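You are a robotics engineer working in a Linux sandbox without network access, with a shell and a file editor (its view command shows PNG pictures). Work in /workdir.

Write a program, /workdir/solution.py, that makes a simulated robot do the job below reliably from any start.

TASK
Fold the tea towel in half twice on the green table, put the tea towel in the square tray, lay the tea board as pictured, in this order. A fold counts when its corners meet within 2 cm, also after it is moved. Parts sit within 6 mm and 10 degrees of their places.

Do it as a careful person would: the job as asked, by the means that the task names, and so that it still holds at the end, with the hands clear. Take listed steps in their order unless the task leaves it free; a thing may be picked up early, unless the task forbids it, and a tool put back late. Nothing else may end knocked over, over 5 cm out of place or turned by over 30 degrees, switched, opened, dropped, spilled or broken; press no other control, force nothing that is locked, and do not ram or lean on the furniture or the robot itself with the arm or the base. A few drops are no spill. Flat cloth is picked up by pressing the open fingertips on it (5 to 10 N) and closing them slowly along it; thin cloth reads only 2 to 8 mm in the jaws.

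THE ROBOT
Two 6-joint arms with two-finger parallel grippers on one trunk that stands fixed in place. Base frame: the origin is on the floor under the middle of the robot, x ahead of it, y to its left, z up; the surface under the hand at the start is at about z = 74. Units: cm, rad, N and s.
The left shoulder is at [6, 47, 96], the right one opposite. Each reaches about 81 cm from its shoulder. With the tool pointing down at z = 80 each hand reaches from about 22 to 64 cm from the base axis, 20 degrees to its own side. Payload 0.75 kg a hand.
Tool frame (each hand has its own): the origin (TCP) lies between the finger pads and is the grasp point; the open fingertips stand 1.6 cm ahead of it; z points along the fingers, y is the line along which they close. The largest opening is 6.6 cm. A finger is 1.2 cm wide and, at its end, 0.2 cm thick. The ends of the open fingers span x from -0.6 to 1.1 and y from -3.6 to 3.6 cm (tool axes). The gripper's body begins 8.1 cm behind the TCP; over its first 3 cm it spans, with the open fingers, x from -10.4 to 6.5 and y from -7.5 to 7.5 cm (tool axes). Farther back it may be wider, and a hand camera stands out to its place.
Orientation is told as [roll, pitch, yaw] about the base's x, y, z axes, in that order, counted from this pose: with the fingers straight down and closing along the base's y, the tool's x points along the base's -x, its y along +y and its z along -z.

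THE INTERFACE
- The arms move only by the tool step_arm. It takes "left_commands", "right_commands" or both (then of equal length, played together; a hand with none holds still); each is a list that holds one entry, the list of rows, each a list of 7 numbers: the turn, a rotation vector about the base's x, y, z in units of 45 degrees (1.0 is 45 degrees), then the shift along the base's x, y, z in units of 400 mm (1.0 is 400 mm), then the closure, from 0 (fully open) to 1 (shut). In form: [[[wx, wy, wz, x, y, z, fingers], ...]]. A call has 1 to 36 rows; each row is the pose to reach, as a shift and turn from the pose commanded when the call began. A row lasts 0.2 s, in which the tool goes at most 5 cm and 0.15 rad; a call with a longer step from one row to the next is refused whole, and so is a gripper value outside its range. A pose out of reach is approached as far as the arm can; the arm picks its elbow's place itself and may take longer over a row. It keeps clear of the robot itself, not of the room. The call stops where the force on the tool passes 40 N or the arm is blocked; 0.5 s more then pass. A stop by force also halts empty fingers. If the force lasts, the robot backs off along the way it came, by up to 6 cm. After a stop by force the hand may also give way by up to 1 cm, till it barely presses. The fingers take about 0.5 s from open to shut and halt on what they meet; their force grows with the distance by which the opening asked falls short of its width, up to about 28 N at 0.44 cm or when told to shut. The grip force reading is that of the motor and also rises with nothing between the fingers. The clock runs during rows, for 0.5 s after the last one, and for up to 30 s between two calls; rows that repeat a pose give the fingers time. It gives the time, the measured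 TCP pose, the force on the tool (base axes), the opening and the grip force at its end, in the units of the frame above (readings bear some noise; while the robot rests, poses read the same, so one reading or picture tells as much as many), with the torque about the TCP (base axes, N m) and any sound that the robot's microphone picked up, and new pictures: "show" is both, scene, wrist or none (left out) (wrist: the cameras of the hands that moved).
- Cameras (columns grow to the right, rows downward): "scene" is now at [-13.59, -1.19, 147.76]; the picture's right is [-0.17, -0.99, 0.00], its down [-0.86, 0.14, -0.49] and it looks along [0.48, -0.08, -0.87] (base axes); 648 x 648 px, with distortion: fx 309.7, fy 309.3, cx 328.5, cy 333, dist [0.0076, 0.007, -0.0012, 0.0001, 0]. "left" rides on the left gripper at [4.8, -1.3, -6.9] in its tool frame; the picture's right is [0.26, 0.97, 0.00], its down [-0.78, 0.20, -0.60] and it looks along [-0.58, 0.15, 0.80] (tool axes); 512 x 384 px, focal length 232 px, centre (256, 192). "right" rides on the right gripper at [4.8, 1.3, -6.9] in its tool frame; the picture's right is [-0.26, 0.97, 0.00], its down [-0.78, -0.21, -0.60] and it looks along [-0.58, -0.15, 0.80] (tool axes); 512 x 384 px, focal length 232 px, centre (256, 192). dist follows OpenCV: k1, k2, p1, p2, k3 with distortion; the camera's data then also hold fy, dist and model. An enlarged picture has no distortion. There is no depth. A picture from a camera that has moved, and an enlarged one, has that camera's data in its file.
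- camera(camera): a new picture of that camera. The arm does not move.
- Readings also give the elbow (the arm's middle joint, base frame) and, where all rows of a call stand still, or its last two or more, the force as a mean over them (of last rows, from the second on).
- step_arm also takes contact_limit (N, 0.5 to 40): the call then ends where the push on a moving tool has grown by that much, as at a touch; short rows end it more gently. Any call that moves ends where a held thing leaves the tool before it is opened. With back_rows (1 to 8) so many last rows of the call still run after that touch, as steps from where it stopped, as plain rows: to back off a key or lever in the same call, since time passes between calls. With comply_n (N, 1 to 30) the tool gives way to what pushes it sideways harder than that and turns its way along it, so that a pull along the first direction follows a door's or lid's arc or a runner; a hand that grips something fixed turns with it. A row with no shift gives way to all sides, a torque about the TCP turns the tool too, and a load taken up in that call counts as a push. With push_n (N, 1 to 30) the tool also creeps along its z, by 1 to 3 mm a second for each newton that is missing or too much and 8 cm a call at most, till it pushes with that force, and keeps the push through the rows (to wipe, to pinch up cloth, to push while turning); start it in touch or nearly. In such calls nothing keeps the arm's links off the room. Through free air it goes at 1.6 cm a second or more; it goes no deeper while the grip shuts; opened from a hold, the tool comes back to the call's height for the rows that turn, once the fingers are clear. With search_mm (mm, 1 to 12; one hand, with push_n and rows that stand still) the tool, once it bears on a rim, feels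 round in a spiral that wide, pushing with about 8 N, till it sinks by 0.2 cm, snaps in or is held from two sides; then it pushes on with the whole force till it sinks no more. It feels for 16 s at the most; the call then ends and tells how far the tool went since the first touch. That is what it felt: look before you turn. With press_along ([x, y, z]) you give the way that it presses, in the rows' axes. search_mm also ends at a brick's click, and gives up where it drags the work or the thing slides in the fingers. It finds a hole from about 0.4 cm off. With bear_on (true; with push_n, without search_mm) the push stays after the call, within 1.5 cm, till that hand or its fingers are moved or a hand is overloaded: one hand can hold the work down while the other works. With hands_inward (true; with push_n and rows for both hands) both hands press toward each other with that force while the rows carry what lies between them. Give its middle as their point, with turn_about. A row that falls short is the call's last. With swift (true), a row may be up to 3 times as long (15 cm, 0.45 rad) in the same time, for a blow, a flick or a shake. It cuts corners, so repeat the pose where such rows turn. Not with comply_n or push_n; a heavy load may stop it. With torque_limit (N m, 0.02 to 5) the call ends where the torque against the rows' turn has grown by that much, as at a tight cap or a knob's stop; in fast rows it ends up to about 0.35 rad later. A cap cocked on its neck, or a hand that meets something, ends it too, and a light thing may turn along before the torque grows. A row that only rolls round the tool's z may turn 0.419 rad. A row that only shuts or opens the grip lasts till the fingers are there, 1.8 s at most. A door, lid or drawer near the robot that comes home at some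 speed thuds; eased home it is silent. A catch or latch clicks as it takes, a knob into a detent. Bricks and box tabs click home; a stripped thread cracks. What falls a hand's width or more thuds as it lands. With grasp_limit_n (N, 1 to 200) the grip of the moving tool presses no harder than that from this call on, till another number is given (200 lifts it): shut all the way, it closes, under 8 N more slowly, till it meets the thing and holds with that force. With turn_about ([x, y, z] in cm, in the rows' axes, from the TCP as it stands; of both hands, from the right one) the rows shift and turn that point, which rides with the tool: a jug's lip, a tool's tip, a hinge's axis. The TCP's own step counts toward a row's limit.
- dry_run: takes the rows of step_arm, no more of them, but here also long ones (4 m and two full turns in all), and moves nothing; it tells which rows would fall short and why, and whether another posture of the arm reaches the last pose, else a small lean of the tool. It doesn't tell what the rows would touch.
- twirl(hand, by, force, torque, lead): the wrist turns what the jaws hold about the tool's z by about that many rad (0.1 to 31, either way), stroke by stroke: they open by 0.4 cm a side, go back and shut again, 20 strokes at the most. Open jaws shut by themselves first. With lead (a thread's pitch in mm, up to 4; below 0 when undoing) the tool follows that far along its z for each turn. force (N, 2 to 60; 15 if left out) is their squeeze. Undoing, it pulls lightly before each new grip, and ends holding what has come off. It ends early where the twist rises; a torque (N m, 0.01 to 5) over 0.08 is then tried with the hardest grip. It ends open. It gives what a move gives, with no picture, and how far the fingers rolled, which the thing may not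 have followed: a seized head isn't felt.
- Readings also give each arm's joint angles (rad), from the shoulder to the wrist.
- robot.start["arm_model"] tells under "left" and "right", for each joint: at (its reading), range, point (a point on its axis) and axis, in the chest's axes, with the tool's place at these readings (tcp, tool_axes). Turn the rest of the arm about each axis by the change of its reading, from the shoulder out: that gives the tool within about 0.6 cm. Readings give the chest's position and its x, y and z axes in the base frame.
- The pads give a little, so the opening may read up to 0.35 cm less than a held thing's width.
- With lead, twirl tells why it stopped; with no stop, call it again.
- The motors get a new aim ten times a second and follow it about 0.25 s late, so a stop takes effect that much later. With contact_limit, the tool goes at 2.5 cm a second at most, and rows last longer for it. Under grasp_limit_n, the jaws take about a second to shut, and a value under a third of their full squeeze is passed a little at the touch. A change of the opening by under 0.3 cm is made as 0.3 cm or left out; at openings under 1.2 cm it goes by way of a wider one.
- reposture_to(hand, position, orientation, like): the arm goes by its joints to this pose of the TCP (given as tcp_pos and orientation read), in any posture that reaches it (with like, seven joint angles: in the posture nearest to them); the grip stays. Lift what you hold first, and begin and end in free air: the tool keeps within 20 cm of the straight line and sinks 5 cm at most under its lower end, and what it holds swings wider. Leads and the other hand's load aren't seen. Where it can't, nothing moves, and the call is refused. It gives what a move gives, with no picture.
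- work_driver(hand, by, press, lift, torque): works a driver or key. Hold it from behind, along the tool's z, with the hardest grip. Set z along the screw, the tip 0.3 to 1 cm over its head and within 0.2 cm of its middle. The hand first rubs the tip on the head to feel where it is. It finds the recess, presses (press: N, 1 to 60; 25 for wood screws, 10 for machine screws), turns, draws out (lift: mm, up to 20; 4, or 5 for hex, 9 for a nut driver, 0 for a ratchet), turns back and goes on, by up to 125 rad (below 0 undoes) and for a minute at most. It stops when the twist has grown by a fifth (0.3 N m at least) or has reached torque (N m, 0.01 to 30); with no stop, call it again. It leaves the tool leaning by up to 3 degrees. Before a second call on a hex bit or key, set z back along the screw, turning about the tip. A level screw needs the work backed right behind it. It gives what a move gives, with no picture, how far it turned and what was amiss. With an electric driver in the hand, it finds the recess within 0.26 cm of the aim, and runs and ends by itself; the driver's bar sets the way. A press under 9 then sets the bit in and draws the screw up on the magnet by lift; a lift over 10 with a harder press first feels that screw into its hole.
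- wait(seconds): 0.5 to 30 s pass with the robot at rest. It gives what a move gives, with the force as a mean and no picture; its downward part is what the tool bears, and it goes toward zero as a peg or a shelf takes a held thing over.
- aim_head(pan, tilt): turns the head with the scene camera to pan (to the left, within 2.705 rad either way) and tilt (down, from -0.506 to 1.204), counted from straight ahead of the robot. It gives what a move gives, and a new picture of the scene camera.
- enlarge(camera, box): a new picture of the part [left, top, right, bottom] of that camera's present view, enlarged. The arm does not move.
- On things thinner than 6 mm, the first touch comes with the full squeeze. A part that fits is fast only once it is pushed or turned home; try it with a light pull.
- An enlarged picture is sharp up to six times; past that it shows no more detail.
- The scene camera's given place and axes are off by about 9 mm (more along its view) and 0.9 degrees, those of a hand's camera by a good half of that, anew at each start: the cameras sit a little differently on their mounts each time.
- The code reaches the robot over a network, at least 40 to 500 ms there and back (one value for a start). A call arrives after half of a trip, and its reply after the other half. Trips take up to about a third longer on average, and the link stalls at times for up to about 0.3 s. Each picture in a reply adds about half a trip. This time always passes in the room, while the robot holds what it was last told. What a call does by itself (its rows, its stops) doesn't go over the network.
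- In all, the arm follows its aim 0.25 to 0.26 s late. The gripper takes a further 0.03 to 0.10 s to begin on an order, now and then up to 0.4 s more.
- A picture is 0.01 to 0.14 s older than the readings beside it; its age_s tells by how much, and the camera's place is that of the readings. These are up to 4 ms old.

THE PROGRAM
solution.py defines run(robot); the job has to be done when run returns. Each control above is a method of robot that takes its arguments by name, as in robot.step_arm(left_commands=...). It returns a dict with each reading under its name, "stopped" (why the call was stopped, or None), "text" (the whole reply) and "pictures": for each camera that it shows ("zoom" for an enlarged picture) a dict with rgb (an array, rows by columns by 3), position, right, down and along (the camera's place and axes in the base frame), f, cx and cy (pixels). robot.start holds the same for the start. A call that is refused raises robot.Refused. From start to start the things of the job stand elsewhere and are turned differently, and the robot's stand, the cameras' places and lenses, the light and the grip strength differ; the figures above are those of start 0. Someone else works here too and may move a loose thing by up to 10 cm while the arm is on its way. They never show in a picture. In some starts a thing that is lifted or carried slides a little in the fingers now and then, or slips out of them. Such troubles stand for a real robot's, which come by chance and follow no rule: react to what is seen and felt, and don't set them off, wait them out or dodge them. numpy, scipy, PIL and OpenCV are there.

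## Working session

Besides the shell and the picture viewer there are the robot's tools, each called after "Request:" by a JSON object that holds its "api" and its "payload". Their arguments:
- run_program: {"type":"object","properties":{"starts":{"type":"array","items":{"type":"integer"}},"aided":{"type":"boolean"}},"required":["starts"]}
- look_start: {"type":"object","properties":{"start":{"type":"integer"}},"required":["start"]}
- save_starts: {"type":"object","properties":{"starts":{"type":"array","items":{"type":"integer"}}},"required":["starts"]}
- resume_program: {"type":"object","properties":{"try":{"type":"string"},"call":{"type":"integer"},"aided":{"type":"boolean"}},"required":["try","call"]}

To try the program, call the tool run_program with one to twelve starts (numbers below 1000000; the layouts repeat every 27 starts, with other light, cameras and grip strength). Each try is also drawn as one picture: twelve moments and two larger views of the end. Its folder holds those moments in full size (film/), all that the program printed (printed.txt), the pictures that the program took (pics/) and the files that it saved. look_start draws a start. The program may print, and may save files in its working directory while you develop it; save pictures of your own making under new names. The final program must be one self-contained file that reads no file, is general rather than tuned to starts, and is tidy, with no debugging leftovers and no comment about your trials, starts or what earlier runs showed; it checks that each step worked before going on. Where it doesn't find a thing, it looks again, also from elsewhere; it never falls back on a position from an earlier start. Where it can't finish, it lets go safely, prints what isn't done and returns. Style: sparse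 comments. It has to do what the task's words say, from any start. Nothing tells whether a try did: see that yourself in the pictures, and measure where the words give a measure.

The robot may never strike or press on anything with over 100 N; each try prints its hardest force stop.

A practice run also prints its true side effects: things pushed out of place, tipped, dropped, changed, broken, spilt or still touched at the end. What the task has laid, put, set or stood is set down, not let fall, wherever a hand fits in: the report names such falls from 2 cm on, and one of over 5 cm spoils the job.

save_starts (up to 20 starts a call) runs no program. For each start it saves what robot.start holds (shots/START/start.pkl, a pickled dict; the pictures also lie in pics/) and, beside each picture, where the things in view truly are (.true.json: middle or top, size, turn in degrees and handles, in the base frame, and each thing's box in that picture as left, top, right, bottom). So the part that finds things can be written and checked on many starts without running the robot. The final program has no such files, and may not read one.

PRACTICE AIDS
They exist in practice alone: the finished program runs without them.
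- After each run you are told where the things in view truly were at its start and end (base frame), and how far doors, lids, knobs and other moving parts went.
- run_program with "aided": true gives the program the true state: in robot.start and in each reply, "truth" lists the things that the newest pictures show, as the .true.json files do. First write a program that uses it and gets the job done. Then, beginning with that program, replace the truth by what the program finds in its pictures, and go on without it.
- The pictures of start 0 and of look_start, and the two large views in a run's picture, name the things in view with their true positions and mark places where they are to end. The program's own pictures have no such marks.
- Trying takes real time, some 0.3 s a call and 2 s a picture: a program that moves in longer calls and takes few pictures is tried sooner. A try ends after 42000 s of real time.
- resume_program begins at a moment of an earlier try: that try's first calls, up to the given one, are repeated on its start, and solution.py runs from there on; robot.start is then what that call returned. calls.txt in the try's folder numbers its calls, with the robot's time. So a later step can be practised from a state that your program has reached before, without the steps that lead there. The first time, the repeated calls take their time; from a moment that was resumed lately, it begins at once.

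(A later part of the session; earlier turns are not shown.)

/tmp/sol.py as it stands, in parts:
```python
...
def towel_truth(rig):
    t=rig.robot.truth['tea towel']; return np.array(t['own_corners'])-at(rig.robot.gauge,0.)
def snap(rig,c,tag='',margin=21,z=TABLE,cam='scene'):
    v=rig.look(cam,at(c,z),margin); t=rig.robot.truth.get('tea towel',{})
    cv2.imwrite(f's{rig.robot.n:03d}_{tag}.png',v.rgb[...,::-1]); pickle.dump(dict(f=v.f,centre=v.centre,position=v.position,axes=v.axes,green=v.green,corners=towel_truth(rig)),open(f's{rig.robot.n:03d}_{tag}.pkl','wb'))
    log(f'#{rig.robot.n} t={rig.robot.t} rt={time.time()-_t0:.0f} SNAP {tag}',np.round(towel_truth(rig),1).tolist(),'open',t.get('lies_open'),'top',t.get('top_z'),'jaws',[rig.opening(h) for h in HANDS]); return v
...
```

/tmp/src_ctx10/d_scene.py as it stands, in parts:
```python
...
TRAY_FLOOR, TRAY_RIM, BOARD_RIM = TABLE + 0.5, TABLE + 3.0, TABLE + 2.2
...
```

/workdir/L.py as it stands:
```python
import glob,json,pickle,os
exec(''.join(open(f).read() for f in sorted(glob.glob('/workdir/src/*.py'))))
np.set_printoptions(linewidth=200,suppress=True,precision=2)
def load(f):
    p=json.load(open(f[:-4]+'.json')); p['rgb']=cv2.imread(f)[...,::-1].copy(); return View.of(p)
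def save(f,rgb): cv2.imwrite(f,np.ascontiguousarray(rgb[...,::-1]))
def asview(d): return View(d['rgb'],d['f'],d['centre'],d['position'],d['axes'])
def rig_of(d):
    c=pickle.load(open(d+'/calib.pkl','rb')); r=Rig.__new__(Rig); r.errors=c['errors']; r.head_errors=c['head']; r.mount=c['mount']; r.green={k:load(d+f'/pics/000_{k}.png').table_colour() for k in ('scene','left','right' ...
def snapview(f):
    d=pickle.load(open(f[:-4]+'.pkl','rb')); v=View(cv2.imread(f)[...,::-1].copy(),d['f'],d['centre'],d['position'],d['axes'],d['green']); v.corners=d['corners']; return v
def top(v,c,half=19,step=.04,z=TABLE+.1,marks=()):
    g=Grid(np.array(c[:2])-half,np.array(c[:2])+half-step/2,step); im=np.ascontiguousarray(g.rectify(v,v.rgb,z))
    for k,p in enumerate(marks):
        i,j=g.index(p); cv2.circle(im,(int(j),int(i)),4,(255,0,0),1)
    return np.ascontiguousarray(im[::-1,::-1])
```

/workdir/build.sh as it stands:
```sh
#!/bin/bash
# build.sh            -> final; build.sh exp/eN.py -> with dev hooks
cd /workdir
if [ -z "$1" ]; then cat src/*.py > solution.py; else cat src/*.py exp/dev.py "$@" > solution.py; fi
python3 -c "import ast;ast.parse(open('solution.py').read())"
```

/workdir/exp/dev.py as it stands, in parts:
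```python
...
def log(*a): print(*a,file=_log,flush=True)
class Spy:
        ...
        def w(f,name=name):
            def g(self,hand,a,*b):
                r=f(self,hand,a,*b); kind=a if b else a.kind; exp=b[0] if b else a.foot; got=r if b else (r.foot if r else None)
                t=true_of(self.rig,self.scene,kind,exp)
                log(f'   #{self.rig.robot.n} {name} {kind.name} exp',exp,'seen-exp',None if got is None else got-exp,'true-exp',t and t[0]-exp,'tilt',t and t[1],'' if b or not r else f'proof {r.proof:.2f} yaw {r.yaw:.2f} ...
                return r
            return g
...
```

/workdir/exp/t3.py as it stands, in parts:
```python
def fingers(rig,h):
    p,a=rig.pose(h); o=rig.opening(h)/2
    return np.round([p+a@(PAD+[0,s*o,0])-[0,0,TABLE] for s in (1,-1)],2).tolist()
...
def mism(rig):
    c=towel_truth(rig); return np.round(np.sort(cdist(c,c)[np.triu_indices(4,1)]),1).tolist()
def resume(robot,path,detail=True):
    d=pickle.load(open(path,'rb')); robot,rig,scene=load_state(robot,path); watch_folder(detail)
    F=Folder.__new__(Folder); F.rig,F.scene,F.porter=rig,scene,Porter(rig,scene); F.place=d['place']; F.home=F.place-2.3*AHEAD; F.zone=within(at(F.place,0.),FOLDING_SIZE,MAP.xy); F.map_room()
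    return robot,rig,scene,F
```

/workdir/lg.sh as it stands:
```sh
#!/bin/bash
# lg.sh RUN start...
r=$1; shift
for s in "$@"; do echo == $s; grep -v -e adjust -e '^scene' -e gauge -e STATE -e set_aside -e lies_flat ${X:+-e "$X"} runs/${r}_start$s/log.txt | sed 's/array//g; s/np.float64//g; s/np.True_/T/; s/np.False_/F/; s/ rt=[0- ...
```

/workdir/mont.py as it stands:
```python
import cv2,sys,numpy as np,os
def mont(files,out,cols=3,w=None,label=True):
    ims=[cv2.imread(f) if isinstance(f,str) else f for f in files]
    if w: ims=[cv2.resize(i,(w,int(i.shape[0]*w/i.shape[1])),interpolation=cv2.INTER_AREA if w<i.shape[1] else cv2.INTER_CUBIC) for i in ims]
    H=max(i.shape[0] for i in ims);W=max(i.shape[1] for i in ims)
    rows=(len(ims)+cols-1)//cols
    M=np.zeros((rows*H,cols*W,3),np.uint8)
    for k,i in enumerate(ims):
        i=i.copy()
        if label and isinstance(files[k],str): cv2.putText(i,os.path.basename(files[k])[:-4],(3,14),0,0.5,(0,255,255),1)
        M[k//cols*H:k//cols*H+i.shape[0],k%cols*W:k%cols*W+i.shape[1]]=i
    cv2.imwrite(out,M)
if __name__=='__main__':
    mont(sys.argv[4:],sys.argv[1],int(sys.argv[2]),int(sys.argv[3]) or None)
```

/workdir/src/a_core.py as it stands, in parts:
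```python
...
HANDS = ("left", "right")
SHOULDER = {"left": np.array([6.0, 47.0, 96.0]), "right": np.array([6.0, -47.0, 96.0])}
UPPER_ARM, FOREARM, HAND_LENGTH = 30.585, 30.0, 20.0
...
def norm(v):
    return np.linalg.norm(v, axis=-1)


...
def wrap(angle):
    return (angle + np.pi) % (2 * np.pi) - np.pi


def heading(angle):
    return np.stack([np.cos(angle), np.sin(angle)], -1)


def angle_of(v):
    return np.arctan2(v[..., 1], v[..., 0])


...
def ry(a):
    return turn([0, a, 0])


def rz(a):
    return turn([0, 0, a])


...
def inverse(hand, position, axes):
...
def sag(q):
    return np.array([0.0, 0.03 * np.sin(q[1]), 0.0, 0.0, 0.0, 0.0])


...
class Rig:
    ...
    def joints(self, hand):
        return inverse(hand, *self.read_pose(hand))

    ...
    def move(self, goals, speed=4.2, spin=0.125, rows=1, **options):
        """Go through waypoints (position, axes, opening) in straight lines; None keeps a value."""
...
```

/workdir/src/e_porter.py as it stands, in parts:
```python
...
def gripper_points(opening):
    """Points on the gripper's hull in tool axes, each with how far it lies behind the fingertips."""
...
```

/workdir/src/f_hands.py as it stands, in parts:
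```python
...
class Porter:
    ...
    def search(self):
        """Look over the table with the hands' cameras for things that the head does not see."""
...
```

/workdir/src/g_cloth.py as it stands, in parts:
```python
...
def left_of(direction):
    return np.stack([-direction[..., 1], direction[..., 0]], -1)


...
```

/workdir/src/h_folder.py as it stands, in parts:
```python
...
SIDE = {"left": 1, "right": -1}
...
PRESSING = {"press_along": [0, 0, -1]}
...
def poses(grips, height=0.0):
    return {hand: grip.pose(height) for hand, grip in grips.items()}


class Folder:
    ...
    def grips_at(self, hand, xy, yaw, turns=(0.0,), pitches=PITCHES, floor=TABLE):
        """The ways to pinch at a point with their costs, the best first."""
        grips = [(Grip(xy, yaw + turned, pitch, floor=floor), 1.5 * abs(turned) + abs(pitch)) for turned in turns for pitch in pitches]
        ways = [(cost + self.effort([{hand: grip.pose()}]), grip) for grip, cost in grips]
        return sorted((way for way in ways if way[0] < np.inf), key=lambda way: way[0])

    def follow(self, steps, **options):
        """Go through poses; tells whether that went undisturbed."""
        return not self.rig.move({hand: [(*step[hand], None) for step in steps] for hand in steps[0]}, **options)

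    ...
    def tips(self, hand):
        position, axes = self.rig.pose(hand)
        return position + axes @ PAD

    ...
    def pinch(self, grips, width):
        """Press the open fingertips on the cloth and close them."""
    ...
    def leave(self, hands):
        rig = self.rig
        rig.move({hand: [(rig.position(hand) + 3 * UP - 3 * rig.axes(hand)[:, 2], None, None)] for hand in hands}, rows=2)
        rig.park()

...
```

```bash
cd /workdir && cat > body.py <<'E'
from L import *
import re,collections
D=sum((pickle.load(open(f'runs/064_start{s}/dry.pkl','rb')) for s in (4,5)),[])
why=collections.Counter(); S=[]
for hand,steps,t in D:
    m=re.search(r'short: row ([\d, ]+) \(row \d+: ([^;]+);',t)
    if not m: why['ok']+=1; S+=[(hand,p,0) for p in steps]; continue
    rows=[int(x) for x in m[1].split(',')]; why[hand,m[2]]+=1
    if 'body' in m[2]: S+=[(hand,p,0) for p in steps[:rows[0]-1]]+[(hand,steps[rows[0]-1],1)]
if __name__=='__main__':
    print(why)
    for hand,(p,a),y in S:
        if y:
            sd=np.array([1,SIDE[hand],1]); w=p-20*a[:,2]; q=inverse(hand,p,a); el=SHOULDER[hand]+UPPER_ARM*(rz(q[0])@ry(q[1]))[:,2]
            print(hand[0],'tcp',p*sd,'wrist',w*sd,'rs %.1f'%norm(w-SHOULDER[hand]),'x',a[:,0]*sd,'q',q)
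E
python3 body.py | sort -k1,1 | awk 'NR==1 || NR%3==0' | cut -c1-170 | head -70
```

```text
Counter({'ok': 687, ('right', "the arm would meet the robot's body"): 322, ('left', "the arm would meet the robot's body"): 247, ('right', 'joint 6 at its end (1 is at th
l tcp [ 20.73 -14.62  81.64] wrist [ 18.51  -9.54 100.86] rs 58.1 x [-0.9   0.38 -0.2 ] q [-1.35  1.2   0.57  0.06  1.09 -0.96]
l tcp [ 21.12 -16.41  83.25] wrist [ 8.62 -5.35 94.28] rs 52.4 x [-0.07  0.66 -0.74] q [-1.52  1.08  1.05  1.32  0.66 -1.3 ]
l tcp [ 22.25 -13.94  75.46] wrist [25.54 -6.26 93.63] rs 56.8 x [-0.91  0.41 -0.01] q [-1.22  1.26  0.71 -0.38  0.88 -0.59]
l tcp [ 23.3  -15.95  81.48] wrist [14.63 -4.73 95.59] rs 52.4 x [-0.43  0.56 -0.71] q [-1.41  1.06  1.05  0.86  0.46 -1.17]
l tcp [ 24.16 -12.29  80.16] wrist [19.82 -4.81 98.19] rs 53.7 x [-0.45  0.78 -0.43] q [-1.31  1.05  0.96  0.18  0.7  -0.38]
l tcp [ 25.37 -13.78  80.06] wrist [13.6  -9.4  95.63] rs 56.9 x [-0.73  0.27 -0.63] q [-1.44  1.23  0.7   0.73  0.99 -1.42]
l tcp [ 26.47 -12.55  78.39] wrist [18.85 -1.03 92.85] rs 49.8 x [-0.88  0.01 -0.47] q [-1.31  1.04  1.21  0.96  0.27 -1.99]
l tcp [ 27.92 -14.01  75.52] wrist [22.32 -5.97 92.96] rs 55.5 x [ 0.46  0.85 -0.25] q [-1.27  1.22  0.82  0.26  0.62  0.56]
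l tcp [19.5  -6.06 83.37] wrist [ 4.25 -1.68 95.55] rs 48.7 x [-0.59  0.17 -0.79] q [-1.61  0.95  1.27  1.13  1.02 -2.01]
l tcp [19.54 35.51 85.07] wrist [ 4.84 29.83 97.4 ] rs 17.3 x [-0.48  0.86 -0.18] q [-1.64  0.24  2.56  0.94  1.08 -1.45]
l tcp [19.7  20.61 83.55] wrist [ 9.38 13.03 98.91] rs 34.3 x [-0.62 -0.45 -0.64] q [-1.47  0.53  1.94  0.64  1.16 -2.52]
l tcp [19.91 32.05 83.6 ] wrist [ 19.91  32.05 103.6 ] rs 21.8 x [0.61 0.79 0.  ] q [-0.82  0.04  2.41  0.    0.7   1.41]
l tcp [20.01  2.88 81.47] wrist [ 16.19   1.58 101.05] rs 46.8 x [0.93 0.32 0.2 ] q [-1.35  0.78  1.37  0.24  1.02  1.33]
l tcp [20.16 10.16 83.55] wrist [ 9.49  3.   98.87] rs 44.2 x [-0.64 -0.43 -0.64] q [-1.49  0.76  1.5   0.62  1.32 -2.38]
l tcp [20.21 14.93 83.61] wrist [ 20.49  15.42 103.61] rs 35.6 x [ 0.52  0.85 -0.03] q [-1.14  0.43  1.89 -0.03  0.81  1.  ]
l tcp [20.48 -2.22 83.64] wrist [ 13.13   4.23 101.08] rs 43.7 x [-0.66  0.58 -0.49] q [-1.41  0.7   1.53  0.59  0.59 -1.13]
l tcp [20.6  -9.2  81.63] wrist [ 18.59  -8.45 101.52] rs 57.1 x [-0.95 -0.31 -0.08] q [-1.35  1.14  0.68  0.09  1.27 -1.69]
l tcp [20.62 31.93 83.67] wrist [ 20.74  36.84 103.06] rs 19.2 x [ 0.02  0.97 -0.25] q [-0.6  -0.02  2.5  -0.39  0.57  1.31]
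l tcp [20.67 29.82 81.64] wrist [ 18.76  30.52 101.54] rs 21.6 x [-0.93  0.34 -0.1 ] q [-0.91  0.13  2.41  0.11  0.51 -0.65]
l tcp [20.76 17.36 81.6 ] wrist [ 20.76  17.36 101.6 ] rs 33.6 x [-0.9  -0.44  0.  ] q [-1.11  0.43  1.97  0.    0.74 -1.56]
l tcp [20.81 25.9  83.6 ] wrist [ 20.81  25.9  103.6 ] rs 26.9 x [-0.12  0.99  0.  ] q [-0.96  0.19  2.22  0.    0.73  0.49]
l tcp [20.98 13.69 81.6 ] wrist [ 20.98  13.69 101.6 ] rs 37.0 x [-0.89  0.46  0.  ] q [-1.15  0.52  1.83  0.    0.8  -0.67]
l tcp [21.02  6.32 83.6 ] wrist [ 21.02   6.32 103.6 ] rs 44.0 x [0.62 0.78 0.  ] q [-1.22  0.65  1.51  0.    0.98  1.03]
l tcp [21.09 -4.53 81.5 ] wrist [14.81  4.69 98.1 ] rs 43.3 x [-0.94 -0.02 -0.34] q [-1.37  0.76  1.55  0.67  0.35 -1.88]
l tcp [21.16 15.71 81.57] wrist [ 20.38  15.16 101.55] rs 35.4 x [0.82 0.57 0.05] q [-1.15  0.48  1.89  0.07  0.78  1.34]
l tcp [21.29  7.85 81.42] wrist [ 6.49 11.29 94.42] rs 35.8 x [-0.63  0.15 -0.76] q [-1.56  0.69  1.88  1.31  0.87 -2.38]
l tcp [21.4  34.38 81.6 ] wrist [ 21.4   34.38 101.6 ] rs 20.7 x [-0.77 -0.64  0.  ] q [-0.69  0.1   2.44  0.    0.6  -1.38]
l tcp [21.42 23.17 83.63] wrist [ 27.42  31.32 100.88] rs 27.0 x [ 0.51  0.69 -0.51] q [-0.63  0.3   2.22 -0.79  0.8   2.19]
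l tcp [21.5   1.11 81.6 ] wrist [ 21.5    1.11 101.6 ] rs 48.8 x [0.65 0.76 0.  ] q [-1.24  0.83  1.27  0.    1.04  1.03]
l tcp [21.59 -9.64 83.37] wrist [27.37  5.2  95.46] rs 46.9 x [ 0.22  0.56 -0.8 ] q [-1.1   0.91  1.37 -1.37  0.65  1.92]
l tcp [21.68 -5.71 81.51] wrist [ 22.13  -1.85 101.13] rs 51.7 x [-0.83 -0.54  0.12] q [-1.25  0.93  1.1  -0.1   0.94 -1.78]
l tcp [21.87 17.13 81.12] wrist [15.62  9.08 98.33] rs 39.2 x [0.53 0.68 0.51] q [-1.32  0.66  1.73  0.46  1.14  0.63]
l tcp [21.95  6.27 81.47] wrist [ 8.6   1.02 95.4 ] rs 46.1 x [-0.65 -0.26 -0.72] q [-1.51  0.88  1.41  0.79  1.27 -2.31]
l tcp [22.1  -3.01 80.1 ] wrist [ 22.1   -3.01 100.1 ] rs 52.7 x [0.77 0.64 0.  ] q [-1.26  0.98  1.03  0.    1.13  1.19]
l tcp [22.15  3.69 78.6 ] wrist [22.15  3.69 98.6 ] rs 46.3 x [-0.9  -0.44  0.  ] q [-1.21  0.82  1.4   0.    0.92 -1.67]
l tcp [22.19 -0.66 78.65] wrist [28.66  5.95 96.38] rs 46.9 x [ 0.62  0.63 -0.46] q [-1.07  0.88  1.37 -0.63  0.84  1.7 ]
l tcp [22.2  14.73 81.48] wrist [ 8.23 16.76 95.65] rs 30.3 x [-0.65  0.33 -0.69] q [-1.5   0.55  2.09  1.28  0.8  -2.2 ]
l tcp [22.28 11.41 81.6 ] wrist [ 22.28  11.41 101.6 ] rs 39.5 x [0.2  0.98 0.  ] q [-1.14  0.58  1.72  0.    0.84  0.63]
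l tcp [22.32 53.49 81.49] wrist [ 24.72  51.13 101.21] rs 19.9 x [-0.7   0.69  0.17] q [0.22 0.1  2.47 0.23 0.68 0.81]
l tcp [22.45 -5.62 78.6 ] wrist [22.45 -5.62 98.6 ] rs 55.2 x [-0.84 -0.54  0.  ] q [-1.27  1.1   0.85  0.    1.19 -1.84]
l tcp [22.46 55.14 78.6 ] wrist [22.46 55.14 98.6 ] rs 18.6 x [-0.95 -0.3   0.  ] q [0.46 0.2  2.52 0.   0.42 0.16]
l tcp [22.54 -4.23 75.23] wrist [23.6   7.87 91.11] rs 43.2 x [-1.   -0.03  0.09] q [-1.15  0.92  1.55 -1.31  0.31 -0.  ]
l tcp [22.6  -7.28 80.1 ] wrist [ 22.6   -7.28 100.1 ] rs 56.9 x [-0.69  0.72  0.  ] q [-1.27  1.15  0.7   0.    1.29 -0.47]
l tcp [22.8  -8.27 81.6 ] wrist [ 22.8   -8.27 101.6 ] rs 58.0 x [-0.26  0.97  0.  ] q [-1.28  1.19  0.58  0.    1.37  0.04]
l tcp [22.92 38.95 78.6 ] wrist [22.92 38.95 98.6 ] rs 18.9 x [-0.82 -0.58  0.  ] q [-0.44  0.21  2.51  0.    0.43 -1.06]
l tcp [23.02 49.09 81.6 ] wrist [ 23.02  49.09 101.6 ] rs 18.0 x [-0.64 -0.77  0.  ] q [ 0.12  0.02  2.54  0.    0.59 -0.76]
l tcp [23.05 27.3  80.1 ] wrist [ 23.05  27.3  100.1 ] rs 26.4 x [0.54 0.84 0.  ] q [-0.86  0.31  2.24  0.    0.59  1.29]
l tcp [23.08  0.76 75.6 ] wrist [23.08  0.76 95.6 ] rs 49.3 x [-0.99  0.1   0.  ] q [-1.22  0.97  1.24  0.    0.94 -1.12]
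l tcp [23.12 28.2  78.6 ] wrist [23.12 28.2  98.6 ] rs 25.6 x [-0.85 -0.53  0.  ] q [-0.83  0.35  2.27  0.    0.52 -1.4 ]
l tcp [23.16 12.45 75.6 ] wrist [23.16 12.45 95.6 ] rs 38.6 x [-1.    0.01  0.  ] q [-1.11  0.71  1.76  0.    0.67 -1.1 ]
l tcp [23.23 20.2  79.87] wrist [16.71 19.53 98.76] rs 29.6 x [0.77 0.56 0.29] q [-1.2   0.43  2.12  0.61  0.58  0.82]
l tcp [23.25 -9.29 75.51] wrist [28.14  2.4  90.99] rs 50.0 x [-0.2   0.81 -0.55] q [-1.11  1.08  1.2  -0.98  0.61  1.1 ]
l tcp [23.28 46.21 78.6 ] wrist [23.28 46.21 98.6 ] rs 17.5 x [-0.99 -0.13  0.  ] q [-0.05  0.18  2.56  0.    0.41 -0.17]
l tcp [23.34  5.57 80.1 ] wrist [ 23.34   5.57 100.1 ] rs 45.1 x [0.34 0.94 0.  ] q [-1.17  0.76  1.46  0.    0.92  0.75]
l tcp [23.42 -4.02 79.77] wrist [16.37 -7.5  98.17] rs 55.5 x [0.82 0.41 0.39] q [-1.38  1.12  0.82  0.4   1.33  1.18]
l tcp [23.46 54.61 80.1 ] wrist [ 23.46  54.61 100.1 ] rs 19.5 x [-0.31 -0.95  0.  ] q [ 0.41  0.14  2.49  0.    0.51 -0.84]
l tcp [23.58 18.33 79.57] wrist [24.76  7.45 96.31] rs 43.8 x [-0.09  0.83  0.55] q [-1.13  0.81  1.53  0.18  1.36  0.24]
l tcp [23.69  1.58 77.1 ] wrist [23.69  1.58 97.1 ] rs 48.8 x [-0.78 -0.62  0.  ] q [-1.2   0.92  1.27  0.    0.95 -1.87]
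l tcp [23.78 -1.93 77.1 ] wrist [23.78 -1.93 97.1 ] rs 52.1 x [0.72 0.69 0.  ] q [-1.22  1.02  1.07  0.    1.05  1.16]
l tcp [23.83 49.03 81.6 ] wrist [ 23.83  49.03 101.6 ] rs 18.8 x [-0.26 -0.96  0.  ] q [ 0.11  0.04  2.51  0.    0.59 -1.19]
l tcp [23.89 29.51 77.1 ] wrist [23.89 29.51 97.1 ] rs 25.0 x [-0.65  0.76  0.  ] q [-0.77  0.4   2.29  0.    0.45  0.08]
l tcp [24.01 37.31 80.15] wrist [20.99 28.74 97.97] rs 23.7 x [-0.3  -0.84 -0.45] q [-0.88  0.34  2.34  0.57  0.81 -2.58]
l tcp [24.1  55.23 78.6 ] wrist [24.1  55.23 98.6 ] rs 20.1 x [-0.4   0.92  0.  ] q [0.43 0.23 2.47 0.   0.44 1.58]
l tcp [24.13 40.47 78.6 ] wrist [24.13 40.47 98.6 ] rs 19.4 x [0.15 0.99 0.  ] q [-0.35  0.22  2.49  0.    0.43  1.37]
l tcp [24.24 10.62 78.67] wrist [18.24 15.75 97.04] rs 33.6 x [-0.7   0.6  -0.39] q [-1.2   0.57  1.97  0.67  0.3  -1.1 ]
l tcp [24.42 27.26 78.6 ] wrist [21.72 28.19 98.4 ] rs 24.6 x [-0.56 -0.82 -0.04] q [-0.87  0.34  2.3   0.2   0.38 -2.03]
l tcp [24.52 15.3  77.1 ] wrist [24.52 15.3  97.1 ] rs 36.7 x [-0.19  0.98  0.  ] q [-1.04  0.63  1.84  0.    0.67  0.34]
l tcp [24.64 41.13 79.98] wrist [16.63 33.69 96.73] rs 17.0 x [-0.9   0.33 -0.28] q [-0.9   0.28  2.57  1.09  0.66 -1.63]
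l tcp [24.8  -1.04 78.27] wrist [18.66 -6.16 96.6 ] rs 54.6 x [0.7  0.59 0.4 ] q [-1.34  1.12  0.89  0.38  1.34  0.98]
```

```bash
cd /workdir && cat > body2.py <<'E'
from body import *
from scipy.optimize import differential_evolution as de
y=np.array([s[2] for s in S]); P=np.array([s[1][0] for s in S]); A=np.array([s[1][1] for s in S])
G=gripper_points(6.6)[0]; W=P[:,None]+np.einsum('nij,kj->nki',A,G)
def box(W,x,z):
    a,b=W[...,0]-x,W[...,2]-z
    return np.hypot(np.maximum(a,0),np.maximum(b,0))+np.minimum(np.maximum(a,b),0)
def loss(d): return np.sum(np.where(y==1,8,1)*np.log1p(np.exp(np.clip(np.where(y==1,d,-d)*2,-30,30))))
def rep(d): print('miss',np.sum((y==1)&(d>0)),'of',y.sum(),'worst',np.sort(d[y==1])[-6:],'false',np.sum((y==0)&(d<0)),'of',(y==0).sum(),np.sort(d[y==0])[:6])
f=lambda p: box(W,p[0],p[1]).min(1)-p[2]
r=de(lambda p:loss(f(p)),[(8,24),(65,85),(0,9)],seed=0,popsize=8,maxiter=25,tol=1e-3); print('hull',r.x,r.fun); rep(f(r.x))
ss=np.array([-1.6,0,2,4,6,8,11,14,17,20]); L_=P[:,None]-ss[None,:,None]*A[:,None,:,2]
g=lambda p: (box(L_,p[0],p[1])-np.interp(ss,[-1.6,4,11,20],p[2:6])).min(1)
r=de(lambda p:loss(g(p)),[(8,24),(65,85)]+[(0,12)]*4,seed=0,popsize=10,maxiter=80,tol=1e-3); print('axis',r.x,r.fun); rep(g(r.x))
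E
time python3 body2.py; python3 body.py | head -1 | cut -c1-900
```

```text
hull [18.13 81.93  0.97] 2506.8087889823055
miss 20 of 569 worst [0.35 0.6  0.6  0.64 1.2  1.83] false 669 of 11348 [-2.68 -2.61 -2.49 -2.46 -2.46 -2.44]
axis [19.86 83.36  1.05  3.95  5.62  0.04] 3146.6499871861683
miss 62 of 569 worst [1.2  1.67 1.95 1.96 1.98 2.48] false 717 of 11348 [-3.78 -3.7  -3.41 -3.33 -3.22 -3.14]
Counter({'ok': 687, ('right', "the arm would meet the robot's body"): 322, ('left', "the arm would meet the robot's body"): 247, ('right', 'joint 6 at its end (1 is at the shoulder)'): 12})
real	0m45.339s
user	0m42.066s
sys	0m4.689s
Traceback (most recent call last):
  File "/workdir/body.py", line 15, in <module>
    print(hand[0],'tcp',p*sd,'wrist',w*sd,'rs %.1f'%norm(w-SHOULDER[hand]),'x',a[:,0]*sd,'q',q)
    ~~~~~^^^^^^^^^^^^^^^^^^^^^^^^^^^^^^^^^^^^^^^^^^^^^^^^^^^^^^^^^^^^^^^^^^^^^^^^^^^^^^^^^^^^^^
BrokenPipeError: [Errno 32] Broken pipe
```

```bash
cd /workdir && cat > body3.py <<'E'
from body import *
from scipy.optimize import minimize
y=np.array([s[2] for s in S]); P=np.array([s[1][0] for s in S]); A=np.array([s[1][1] for s in S]); sd=np.array([SIDE[s[0]] for s in S])
G,back=gripper_points(6.6); W=P[:,None]+np.einsum('nij,kj->nki',A,G)
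def box(W,x,z):
    a,b=W[...,0]-x,W[...,2]-z
    return np.hypot(np.maximum(a,0),np.maximum(b,0))+np.minimum(np.maximum(a,b),0)
def loss(d): return np.sum(np.where(y==1,8,1)*np.log1p(np.exp(np.clip(np.where(y==1,d,-d)*2,-30,30))))
def rep(d): print('miss',np.sum((y==1)&(d>0)),'of',y.sum(),'worst',np.sort(d[y==1])[-6:],'false',np.sum((y==0)&(d<0)),'of',(y==0).sum(),np.sort(d[y==0])[:6])
keep=box(W,18,82).min(1)<7; W,y,P,A,sd=W[keep],y[keep],P[keep],A[keep],sd[keep]
grp=np.where(G[:,2]>-3,0,np.where(G[:,2]>-8,1,np.where(np.abs(G[:,1])>5,2,np.where(G[:,2]<-18,3,np.where(G[:,0]<-4,4,5))))); grp[(G[:,2]==-6.4)&(G[:,0]>2.9)]=6
f=lambda p,full=False: (box(W,p[0],p[1])-p[2:][grp]) if full else (box(W,p[0],p[1])-p[2:][grp]).min(1)
r=minimize(lambda p:loss(f(p)),[18,82,1,1,1,1,1,1,1],method='Powell',options=dict(maxiter=8,xtol=.02,ftol=1e-3)); print(r.x,r.fun); d=f(r.x); rep(d)
F=f(r.x,True); k=F.argmin(1)
for i in np.argsort(np.where(y==0,d,9))[:14]: print('false',round(d[i],1),P[i]*[1,sd[i],1],G[k[i]],W[i,k[i]])
for i in np.argsort(-np.where(y==1,d,-9))[:8]: print('miss',round(d[i],1),P[i]*[1,sd[i],1],G[k[i]],W[i,k[i]])
print(np.bincount(grp[k[y==1]]))
E
time python3 body3.py
```

```text
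[17.93 82.1   1.31  1.49 -0.11 -6.71 -0.   -0.67  0.45] 1904.99312636781
miss 16 of 569 worst [0.37 0.39 0.67 0.88 0.95 1.47] false 546 of 6133 [-1.65 -1.51 -1.48 -1.39 -1.36 -1.32]
false -1.6 [22.54 -4.23 76.73] [ 6.5  2.5 -6.4] [16.21  1.43 80.9 ]
false -1.5 [24.87 54.04 77.16] [ 2.36  6.24 -6.4 ] [ 17.91 -57.7   82.02]
false -1.5 [24.5   5.46 75.44] [ 6.5  2.5 -6.4] [16.9   7.47 80.7 ]
false -1.4 [25.31  2.44 78.56] [ 6.5  2.5 -6.4] [16.92  5.95 81.16]
false -1.4 [24.45 34.56 75.6 ] [-1.4   6.24 -6.4 ] [ 18.06 -34.34  82.  ]
false -1.3 [26.63 28.66 78.56] [ 2.36  6.24 -6.4 ] [18.1  28.18 82.1 ]
false -1.2 [24.67  2.03 75.63] [ 2.36 -6.24 -6.4 ] [18.21  3.82 81.99]
false -1.2 [24.57 32.8  75.6 ] [-1.4   6.24 -6.4 ] [ 18.22 -33.62  82.  ]
false -1.2 [30.79 -9.65 75.39] [  3.5  -7.5 -12. ] [16.63 -8.04 78.48]
false -1.2 [30.79 -9.65 76.89] [  3.5  -7.5 -12. ] [16.63 -8.04 79.98]
false -1.2 [26.85 12.14 79.94] [ 2.36 -6.24 -6.4 ] [ 17.95 -11.91  82.42]
false -1.2 [ 23.98 -14.33  78.25] [-10.4  -3.3  -8.1] [ 10.98 -11.42  80.93]
false -1.2 [30.25 11.58 76.66] [ -3.5   7.5 -12. ] [16.66 -8.27 80.78]
false -1.2 [30.25 11.58 75.16] [ -3.5   7.5 -12. ] [16.66 -8.27 79.28]
miss 1.5 [23.28 46.21 78.6 ] [ 2.03  5.74 -4.9 ] [20.54 51.65 83.5 ]
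miss 1.0 [23.62 42.66 77.1 ] [ 6.5 -2.5 -6.4] [16.88 40.88 83.5 ]
miss 0.9 [23.49 48.97 78.6 ] [ 2.03  5.74 -4.9 ] [ 19.84 -44.09  83.5 ]
miss 0.7 [28.14 -2.2  78.58] [ 6.5  2.5 -6.4] [19.05  0.05 79.88]
miss 0.4 [ 28.41 -11.04  81.4 ] [ 6.5 -3.3 -8.1] [ 17.66 -12.81  81.44]
miss 0.4 [27.78 31.4  83.29] [ 6.5 -2.5 -6.4] [ 18.36 -32.06  82.79]
miss 0.3 [29.29  5.46 78.38] [-3.5  7.5 -8.1] [18.14 -4.26 81.26]
miss 0.3 [27.63  5.18 83.32] [ 6.5  2.5 -6.4] [18.66 -2.72 81.63]
[254 159  12   0  34  21  89]
real	0m9.712s
user	0m8.826s
sys	0m1.083s
```

```bash
cd /workdir && for r in 054 055 056 058 059; do echo == $r; grep -h SNAP runs/${r}_start14/log.txt | sed 's/ rt=[0-9]*//' | cut -c1-190 | (head -1; tail -6); done; W=230 ./lg.sh 060 9 | tail -22
```

```text
== 054
#167 t=309.9 SNAP [[26.4, 6.2, 0.1], [55.0, 6.0, 0.1], [55.0, 6.4, 0.2], [26.5, 6.3, 0.2]] top 75.0
== 055
#167 t=309.9 SNAP [[26.4, 6.2, 0.1], [55.0, 6.0, 0.1], [55.0, 6.4, 0.2], [26.5, 6.3, 0.2]] top 75.0
== 056
#167 t=309.9 SNAP [[26.4, 6.2, 0.1], [55.0, 6.0, 0.1], [55.0, 6.4, 0.2], [26.5, 6.3, 0.2]] top 75.0
== 058
#202 t=370.5 SNAP [[30.9, 6.5, 0.1], [31.6, 5.7, 0.1], [32.5, 6.6, 0.1], [32.4, 7.5, 0.2]] top 76.5
== 059
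#202 t=370.5 SNAP [[30.9, 6.5, 0.1], [31.6, 5.7, 0.1], [32.5, 6.6, 0.1], [32.4, 7.5, 0.2]] top 76.5
#147 t=278.8 pinch True [('left', ([39.57, 6.69]), -88, 0, 'tip-aim', ([-0.26, 0.17, 0.09]), 0.2), ('right', ([ 39.69, -17.68]), -88, 0, 'tip-aim', ([-0.17, -0.13, 0.29]), 0.22)]
#142-153 t=299.0 fold_once -> True
#158 t=300.2 SNAP [[26.6, -0.4, 0.9], [55.1, -0.5, 0.1], [55.0, 0.2, 0.1], [29.0, -1.3, 3.3]] top 77.3
 flaws (([-15.45, 0.09, -13.4 , -0.14]), (0.5537012377574783), (0.5339704536801841)) corners [[26.5, -0.3], [26.6, -13.4], [55.2, -14.4], [54.8, 0.7]]
 flaws (([-1.2 , 0.09, 0.85, -0.14]), (0.5537012377574783), (0.5339704536801841)) corners [[26.5, -0.3], [26.6, -13.4], [55.2, -14.4], [54.8, 0.7]]
white near 0.996842799484504 ([([40.8 , 0.25]), ([ 40.74, -14.09])], ([ 0.02, -1. ]))
#164 t=321.3 pinch True [('right', ([ 40.69, -10.99]), 91, 32, 'tip-aim', ([0.03, 0.02, 0.54]), 0.56)]
#171 t=338.7 pinch True [('left', ([40.84, -2.25]), -89, 41, 'tip-aim', ([-0.39, -0.24, 0.23]), 0.34)]
#159-177 t=355.1 fold_again -> True
#182 t=356.3 SNAP [[30.7, 3.7, 0.4], [31.7, 2.3, 0.1], [33.3, 3.9, 0.1], [32.1, 4.4, 0.9]] top 76.9
 flaws (([-13.67, -13.04, -14.51, -11.49]), (1.209731052668499), (1.6272947564401032)) corners [[30.5, 3.9], [31.8, -10.8], [47.2, -9.1], [47.5, 4.9]]
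 flaws (([ 0.58, 1.21, -0.26, 2.76]), (1.209731052668499), (1.6272947564401032)) corners [[30.5, 3.9], [31.8, -10.8], [47.2, -9.1], [47.5, 4.9]]
 drawing 1.6793207171371425 Grip(xy=([44.1 , -2.33]), yaw=(-1.4807466279781238), pitch=(0.5235987755982988), tilt=-0.05, floor=74.0) [0.1 1. ]
#188 t=376.1 pinch True [('left', ([44.1 , -2.33]), -85, 30, 'tip-aim', ([-0.35, -0.04, 0.44]), 0.84)]
#183-193 t=390.4 to_tray -> True
#194 t=390.4 SNAP tray [[54.9, 19.1, 75.3], [56.0, 19.1, 74.6], [54.6, 20.3, 74.6], [54.7, 21.1, 75.5]] open 0.27 top 77.4 jaws [6.61, 6.38]
#197 t=395.3 SNAP w [[54.9, 19.1, 75.3], [56.0, 19.1, 74.6], [54.6, 20.3, 74.6], [54.7, 21.1, 75.5]] open 0.27 top 77.4 jaws [6.61, 6.38]
#198-205 t=413.3 coax [56.68 18.91] [-0.1 -1. ] 1.97 74.50 -> True
#206 t=413.3 SNAP tray [[54.8, 19.7, 75.1], [56.0, 19.0, 74.6], [54.8, 20.2, 74.6], [54.5, 20.8, 76.1]] open 0.27 top 77.3 jaws [6.61, 6.38]
#208 t=416.9 SNAP w [[54.8, 19.7, 75.1], [56.0, 19.0, 74.6], [54.8, 20.2, 74.6], [54.5, 20.8, 76.1]] open 0.27 top 77.3 jaws [6.61, 6.38]
#209-216 t=434.9 coax [56.51 18.94] [-0.1 -1. ] 1.64 74.50 -> True
#217 t=434.9 SNAP tray [[54.8, 19.2, 75.1], [56.2, 18.6, 74.6], [55.0, 19.8, 74.6], [54.6, 20.4, 76.2]] open 0.27 top 77.3 jaws [6.61, 6.38]
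```

```bash
cd /workdir && for r in 054 055 056 ; do echo == $r; grep -h -o "SNAP.*\]\]" runs/${r}_start14/log.txt | awk 'NR>1' | cut -c1-130 | tail -12; cat runs/${r}_start14/printed.txt | tail -3 | cut -c1-200; done; ls runs/056_start14 runs/060_start9
```

```text
== 054
SNAP shut [[29.9, 5.3, 74.1], [52.5, 4.5, 74.1], [52.3, 4.8, 74.1], [30.3, 5.4, 74.2]]
SNAP w [[27.4, 5.8, 76.5], [28.8, 5.6, 76.7], [29.3, 6.0, 77.1], [27.1, 5.4, 77.0]]
SNAP w [[29.0, 6.1, 74.1], [30.6, 5.3, 74.4], [31.0, 6.3, 74.1], [29.5, 6.1, 74.4]]
SNAP w [[30.8, 6.8, 74.1], [31.4, 5.7, 74.2], [31.9, 6.6, 74.1], [31.3, 6.7, 74.4]]
SNAP [[30.6, 6.8, 0.1], [31.3, 5.7, 0.1], [31.8, 6.5, 0.1], [31.1, 6.6, 0.4]]
SNAP shut [[32.8, 7.0, 74.1], [33.3, 5.9, 74.1], [33.9, 6.7, 74.1], [34.1, 6.8, 74.6]]
SNAP d [[38.0, 8.3, 74.4], [38.7, 7.7, 74.2], [38.6, 8.7, 74.1], [39.2, 9.6, 74.6]]
SNAP d [[45.2, 17.9, 74.8], [46.1, 17.8, 74.3], [45.7, 18.0, 74.1], [45.6, 19.4, 76.2]]
SNAP d [[48.5, 28.1, 74.9], [49.3, 27.8, 74.8], [49.2, 27.4, 74.6], [48.4, 30.3, 75.0]]
SNAP tray [[48.5, 28.0, 74.9], [49.3, 27.8, 74.8], [49.2, 27.3, 74.6], [48.3, 30.2, 75.1]]
[0.6, 0.8, 0.9, 1.0, 1.2, 1.3]
tray [0.5, 0.8, 1.0, 2.2, 2.6, 3.1]
== 055
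SNAP shut [[30.3, 5.5, 74.1], [52.2, 4.5, 74.1], [52.1, 4.9, 74.2], [30.7, 5.6, 74.2]]
SNAP w [[27.3, 5.7, 76.5], [29.1, 5.7, 76.9], [29.8, 6.1, 77.4], [26.3, 6.3, 78.4]]
SNAP w [[29.5, 6.5, 74.1], [31.1, 6.2, 74.2], [32.2, 6.8, 74.1], [31.4, 7.3, 74.4]]
SNAP w [[30.8, 6.9, 74.6], [31.6, 6.3, 74.4], [32.6, 6.9, 74.1], [32.8, 7.5, 74.6]]
SNAP [[30.7, 6.9, 0.6], [31.5, 6.3, 0.4], [32.5, 6.8, 0.1], [32.4, 7.5, 0.7]]
SNAP shut [[32.9, 7.0, 74.7], [33.5, 6.4, 74.4], [34.4, 6.8, 74.1], [35.5, 7.4, 74.4]]
SNAP d [[39.1, 7.0, 74.7], [39.9, 7.2, 74.4], [40.0, 8.2, 74.1], [40.1, 9.4, 74.2]]
SNAP d [[47.4, 16.4, 74.1], [47.9, 16.9, 74.2], [47.7, 17.6, 74.1], [47.0, 18.7, 75.1]]
SNAP d [[49.4, 27.4, 75.1], [49.9, 27.7, 74.9], [49.8, 27.7, 74.6], [48.8, 29.7, 74.7]]
SNAP tray [[49.4, 27.3, 75.1], [49.9, 27.6, 74.9], [49.8, 27.6, 74.6], [48.7, 29.6, 74.8]]
[0.9, 1.0, 1.2, 1.5, 1.8, 1.9]
tray [0.3, 0.6, 0.7, 2.3, 2.3, 2.4]
== 056
SNAP w [[27.4, 5.8, 76.7], [29.1, 5.3, 76.8], [29.5, 5.7, 76.8], [27.3, 6.6, 78.3]]
SNAP w [[31.4, 6.7, 74.2], [32.2, 5.8, 74.2], [33.0, 6.7, 74.1], [32.8, 7.4, 74.2]]
SNAP [[31.3, 6.6, 0.3], [32.1, 5.8, 0.2], [32.9, 6.6, 0.1], [32.9, 7.4, 0.2]]
SNAP land [[31.3, 6.6, 74.2], [32.1, 5.7, 74.1], [33.0, 6.6, 74.1], [33.0, 7.6, 74.5]]
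SNAP fixed [[30.9, 6.5, 74.1], [31.6, 5.7, 74.1], [32.5, 6.6, 74.1], [32.4, 7.5, 74.2]]
SNAP [[30.9, 6.5, 0.1], [31.6, 5.7, 0.1], [32.5, 6.6, 0.1], [32.4, 7.5, 0.2]]
SNAP land [[30.9, 6.5, 74.1], [31.6, 5.7, 74.1], [32.5, 6.6, 74.1], [32.4, 7.5, 74.2]]
SNAP shut [[31.2, 6.3, 74.5], [31.6, 5.7, 74.3], [32.5, 6.6, 74.1], [33.7, 7.1, 74.3]]
SNAP d [[48.2, 25.8, 75.1], [48.8, 25.9, 74.9], [48.3, 26.3, 74.6], [47.8, 28.2, 75.1]]
SNAP tray [[48.4, 25.7, 75.0], [49.0, 25.8, 74.9], [48.5, 26.2, 74.6], [47.9, 28.1, 75.1]]
SNAP land [[48.5, 25.7, 74.7], [49.1, 25.7, 74.6], [48.5, 26.1, 74.6], [47.9, 28.1, 75.0]]
SNAP fixed [[48.6, 25.3, 74.8], [49.1, 25.1, 74.8], [48.5, 25.4, 74.6], [47.7, 27.2, 75.3]]
fixed [0.9, 1.1, 1.3, 1.6, 1.8, 2.0]
tray [0.6, 0.6, 0.7, 2.1, 2.5, 2.6]
fixed [0.2, 0.5, 0.7, 2.1, 2.2, 2.6]
runs/056_start14:
calls.txt
film
film.png
h2.pkl
log.txt
pics
printed.txt
s167.pkl
s167.png
s179_land.pkl
s179_land.png
s181_shut.pkl
s181_shut.png
s184_w.pkl
s184_w.png
s186_w.pkl
s186_w.png
s190.pkl
s190.png
s195_land.pkl
s195_land.png
s199_fixed.pkl
s199_fixed.png
s200.pkl
s200.png
s206_land.pkl
s206_land.png
s208_shut.pkl
s208_shut.png
s212_d.pkl
s212_d.png
s216_tray.pkl
s216_tray.png
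s221_land.pkl
s221_land.png
s225_fixed.pkl
s225_fixed.png
solution.py

runs/060_start9:
calib.pkl
calls.txt
film
film.png
log.txt
pics
printed.txt
s090.pkl
s090.png
s103.pkl
s103.png
s124.pkl
s124.png
s141.pkl
s141.png
s158.pkl
s158.png
s182.pkl
s182.png
s194_tray.pkl
s194_tray.png
s197_w.pkl
s197_w.png
s206_tray.pkl
s206_tray.png
s208_w.pkl
s208_w.png
s217_tray.pkl
s217_tray.png
solution.py
st1.pkl
st11.pkl
st12.pkl
st2.pkl
st3.pkl
st4.pkl
tray.pkl
```

```bash
cd /workdir
cat > exp/e26.py <<'E'
SRC='/workdir/runs/056_start14/h2.pkl'
def mid_resume(robot,path,n,closed=HANDS):
    robot,rig,scene,F=resume(robot,path,False); robot.n=n
    for h in HANDS:
        rig.closure[h]=1.0 if h in closed else 0.0; rig.aim[h]=rig.joints(h)-sag(rig.joints(h))
    return robot,rig,scene,F
def rel(rig):
    c=towel_truth(rig); return np.round(c-c[0],1).tolist()
def tug(F,xy,out,way,width,floor,lift=1.0):
    rig=F.rig
    ways=[w for f in (-1,1) for w in F.grips_at('left',xy,angle_of(f*out),floor=floor)]
    g={'left':min(ways,key=lambda w:w[0])[1]}
    def sn(tag): snap(rig,F.tips('left')[:2],tag,6,floor,'left'); log('    ',rel(rig),fingers(rig,'left'))
    log(g); F.pinch(g,width); sn('shut')
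    F.follow([poses(g,lift+0.6)],speed=1.5); sn('up')
    m={'left':replace(g['left'],xy=xy+way*out)}
    F.follow([poses(m,lift+0.6)],speed=0.7); sn('pulled')
    F.follow([poses(m,0.7)],speed=0.7)
    rig.move({'left':[(None,None,None)]},rows=3,push_n=3.0,**PRESSING)
    rig.move({'left':[(None,None,width)]},rows=5,push_n=3.0,**PRESSING); sn('open')
    F.leave(['left'])
def run(robot):
    robot,rig,scene,F=mid_resume(robot,SRC,216,())
    try:
        snap(rig,scene.tray[:2],'tray',14); print(mism(rig),rel(rig),scene.tray); c=towel_truth(rig)[:,:2]
        out=-heading(np.pi/2+wrap(4*scene.tray[2])/4); side=left_of(out)*np.sign(left_of(out)@(scene.tray[:2]-c[3]))
        tug(F,c[3]-3.0*out+3.0*side,out,2.5,2.6,TRAY_FLOOR)
        snap(rig,scene.tray[:2],'tray',14); print(mism(rig),rel(rig))
    except Exception: log(traceback.format_exc()); print('crash')
E
./build.sh exp/t3.py exp/e26.py; cat r.sh
```

```text
#!/bin/bash
# show the newest run: log + montage of snaps
d=$(ls -d runs/[0-9]* | sort | tail -1); n=$(basename $d); date +%H:%M; ./lg.sh ${n%_start*} ${n#*_start}; python3 mont.py pics/a.png ${1:-3} ${2:-450} $(ls $d/s[0-9]*.png | tail -n +${3:-2})
```

Request:
{"api": "resume_program", "payload": {"try": "056_start14", "call": 216, "aided": true}}

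```text
start 14: the program ran to its end; ended at 420 s after 18 calls; force stops 0; side effects: none; picture: runs/065_start14/film.png
truly, at the start (base frame, cm): tea towel middle [50.2, -4.2, 75.9], its own corners [[45.4, 4.7, 74.1], [46.4, -7.1, 74.1], [57.8, -11.8, 74.1], [59.2, 6.2, 74.1]], 34% lying open; green table top [58.8, 25.0, 74.0], turned 90.0 degrees; basket top [56.6, 32.5, 74.5], turned -88.0 degrees; bamboo tea board middle [43.8, -33.5, 75.1], turned -90.0 degrees; cup stand middle [32.3, 32.2, 74.6], turned -50.0 degrees; celadon cup middle [33.9, 41.7, 76.0], turned 36.0 degrees; cup stand middle [35.4, 7.7, 74.6], turned -57.0 degrees; celadon cup middle [41.1, 33.1, 76.0], turned -87.0 degrees; cup stand middle [28.7, 20.9, 74.6], turned -93.0 degrees; celadon cup middle [50.2, 12.7, 76.0], turned 129.0 degrees; small clay pot middle [72.6, -35.0, 76.8], turned 148.0 degrees; steel infuser middle [64.6, 11.3, 75.8], turned 162.0 degrees; clay lid middle [51.5, -14.4, 75.5], turned 83.0 degrees; square tray middle [56.6, 32.5, 75.5], turned -88.0 degrees; thumb nut middle [35.8, 48.0, 74.5], turned -90.0 degrees; circuit board middle [43.8, 50.5, 75.0], turned -90.0 degrees
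truly, at the end (base frame, cm): tea towel middle [56.0, 31.3, 75.1], its own corners [[51.4, 23.3, 75.0], [52.2, 22.9, 74.8], [51.7, 23.2, 74.6], [50.1, 24.7, 74.6]], 27% lying open; green table top [58.8, 25.0, 74.0], turned 90.0 degrees; basket top [56.6, 32.5, 74.5], turned -88.0 degrees; bamboo tea board middle [43.8, -33.5, 75.1], turned -90.0 degrees; cup stand middle [32.3, 32.2, 74.6], turned -50.0 degrees; celadon cup middle [33.9, 41.7, 76.0], turned 36.0 degrees; cup stand middle [36.4, 23.7, 74.6], turned -47.0 degrees; celadon cup middle [41.1, 33.1, 76.0], turned -87.0 degrees; cup stand middle [28.7, 20.9, 74.6], turned -93.0 degrees; celadon cup middle [41.6, 40.5, 76.0], turned 129.0 degrees; small clay pot middle [72.6, -35.0, 76.8], turned 148.0 degrees; steel infuser middle [64.6, 11.3, 75.8], turned 162.0 degrees; clay lid middle [63.5, -40.7, 75.5], turned 54.0 degrees; thumb nut middle [30.8, 48.0, 74.5], turned -90.0 degrees; thumb nut middle [35.8, 48.0, 74.5], turned -90.0 degrees; thumb nut middle [30.8, 53.0, 74.5], turned -90.0 degrees
[0.6, 0.6, 0.7, 2.1, 2.5, 2.6] [[0.0, 0.0, 0.0], [0.6, 0.1, -0.1], [0.1, 0.5, -0.4], [-0.5, 2.4, 0.1]] [56.71 32.77  1.6 ]
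[0.5, 0.6, 0.9, 2.0, 2.2, 2.8] [[0.0, 0.0, 0.0], [0.8, -0.4, -0.2], [0.3, -0.1, -0.4], [-1.3, 1.4, -0.4]]
```

```bash
cd /workdir && ./r.sh 3 450 1
```

```text
11:36
== 14
#217 t=396.1 SNAP tray [[48.4, 25.7, 75.0], [49.0, 25.8, 74.9], [48.5, 26.2, 74.6], [47.9, 28.1, 75.1]] open 0.27 top 76.6 jaws [6.61, 6.61]
{'left': Grip(xy=([50.81, 31.15]), yaw=(1.6044912068283108), pitch=(0.5235987755982988), tilt=0.0, floor=74.5)}
#222 t=407.1 pinch True [('left', ([50.81, 31.15]), 92, 30, 'tip-aim', ([-0.36, 0.38, 1.02]), 0.38)]
#223 t=407.1 SNAP shut [[48.3, 27.1, 74.9], [49.1, 26.2, 74.9], [48.6, 26.7, 74.6], [48.2, 29.1, 74.6]] open 0.24 top 77.8 jaws [0.38, 6.61]
 [[0.0, 0.0, 0.0], [0.8, -0.9, 0.0], [0.3, -0.4, -0.3], [-0.1, 2.0, -0.3]] [[50.26, 31.53, 1.02], [50.64, 31.54, 1.02]]
#225 t=408.1 SNAP up [[48.2, 26.9, 75.5], [49.4, 25.4, 74.9], [48.9, 25.8, 74.6], [48.5, 28.6, 75.5]] open 0.25 top 78.9 jaws [0.38, 6.61]
 [[0.0, 0.0, 0.0], [1.2, -1.5, -0.6], [0.7, -1.1, -0.9], [0.3, 1.7, 0.0]] [[50.52, 31.02, 2.38], [50.9, 31.03, 2.38]]
#227 t=409.7 SNAP pulled [[49.4, 24.1, 75.5], [50.5, 23.2, 74.9], [50.0, 23.5, 74.6], [49.3, 25.9, 75.2]] open 0.25 top 79.1 jaws [0.38, 6.61]
 [[0.0, 0.0, 0.0], [1.1, -0.9, -0.6], [0.6, -0.6, -0.9], [-0.1, 1.8, -0.3]] [[50.75, 28.57, 2.48], [51.13, 28.58, 2.48]]
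#231 t=413.8 SNAP open [[50.8, 23.7, 75.6], [51.5, 23.0, 75.0], [51.0, 23.3, 74.6], [49.7, 25.1, 75.5]] open 0.26 top 77.1 jaws [2.5, 6.61]
 [[0.0, 0.0, 0.0], [0.7, -0.7, -0.6], [0.2, -0.4, -1.0], [-1.1, 1.4, -0.1]] [[49.53, 28.6, 0.95], [52.03, 28.68, 0.96]]
#234 t=419.4 SNAP tray [[50.7, 23.3, 75.0], [51.5, 22.9, 74.8], [51.0, 23.2, 74.6], [49.4, 24.7, 74.6]] open 0.27 top 76.8 jaws [6.37, 6.61]
```

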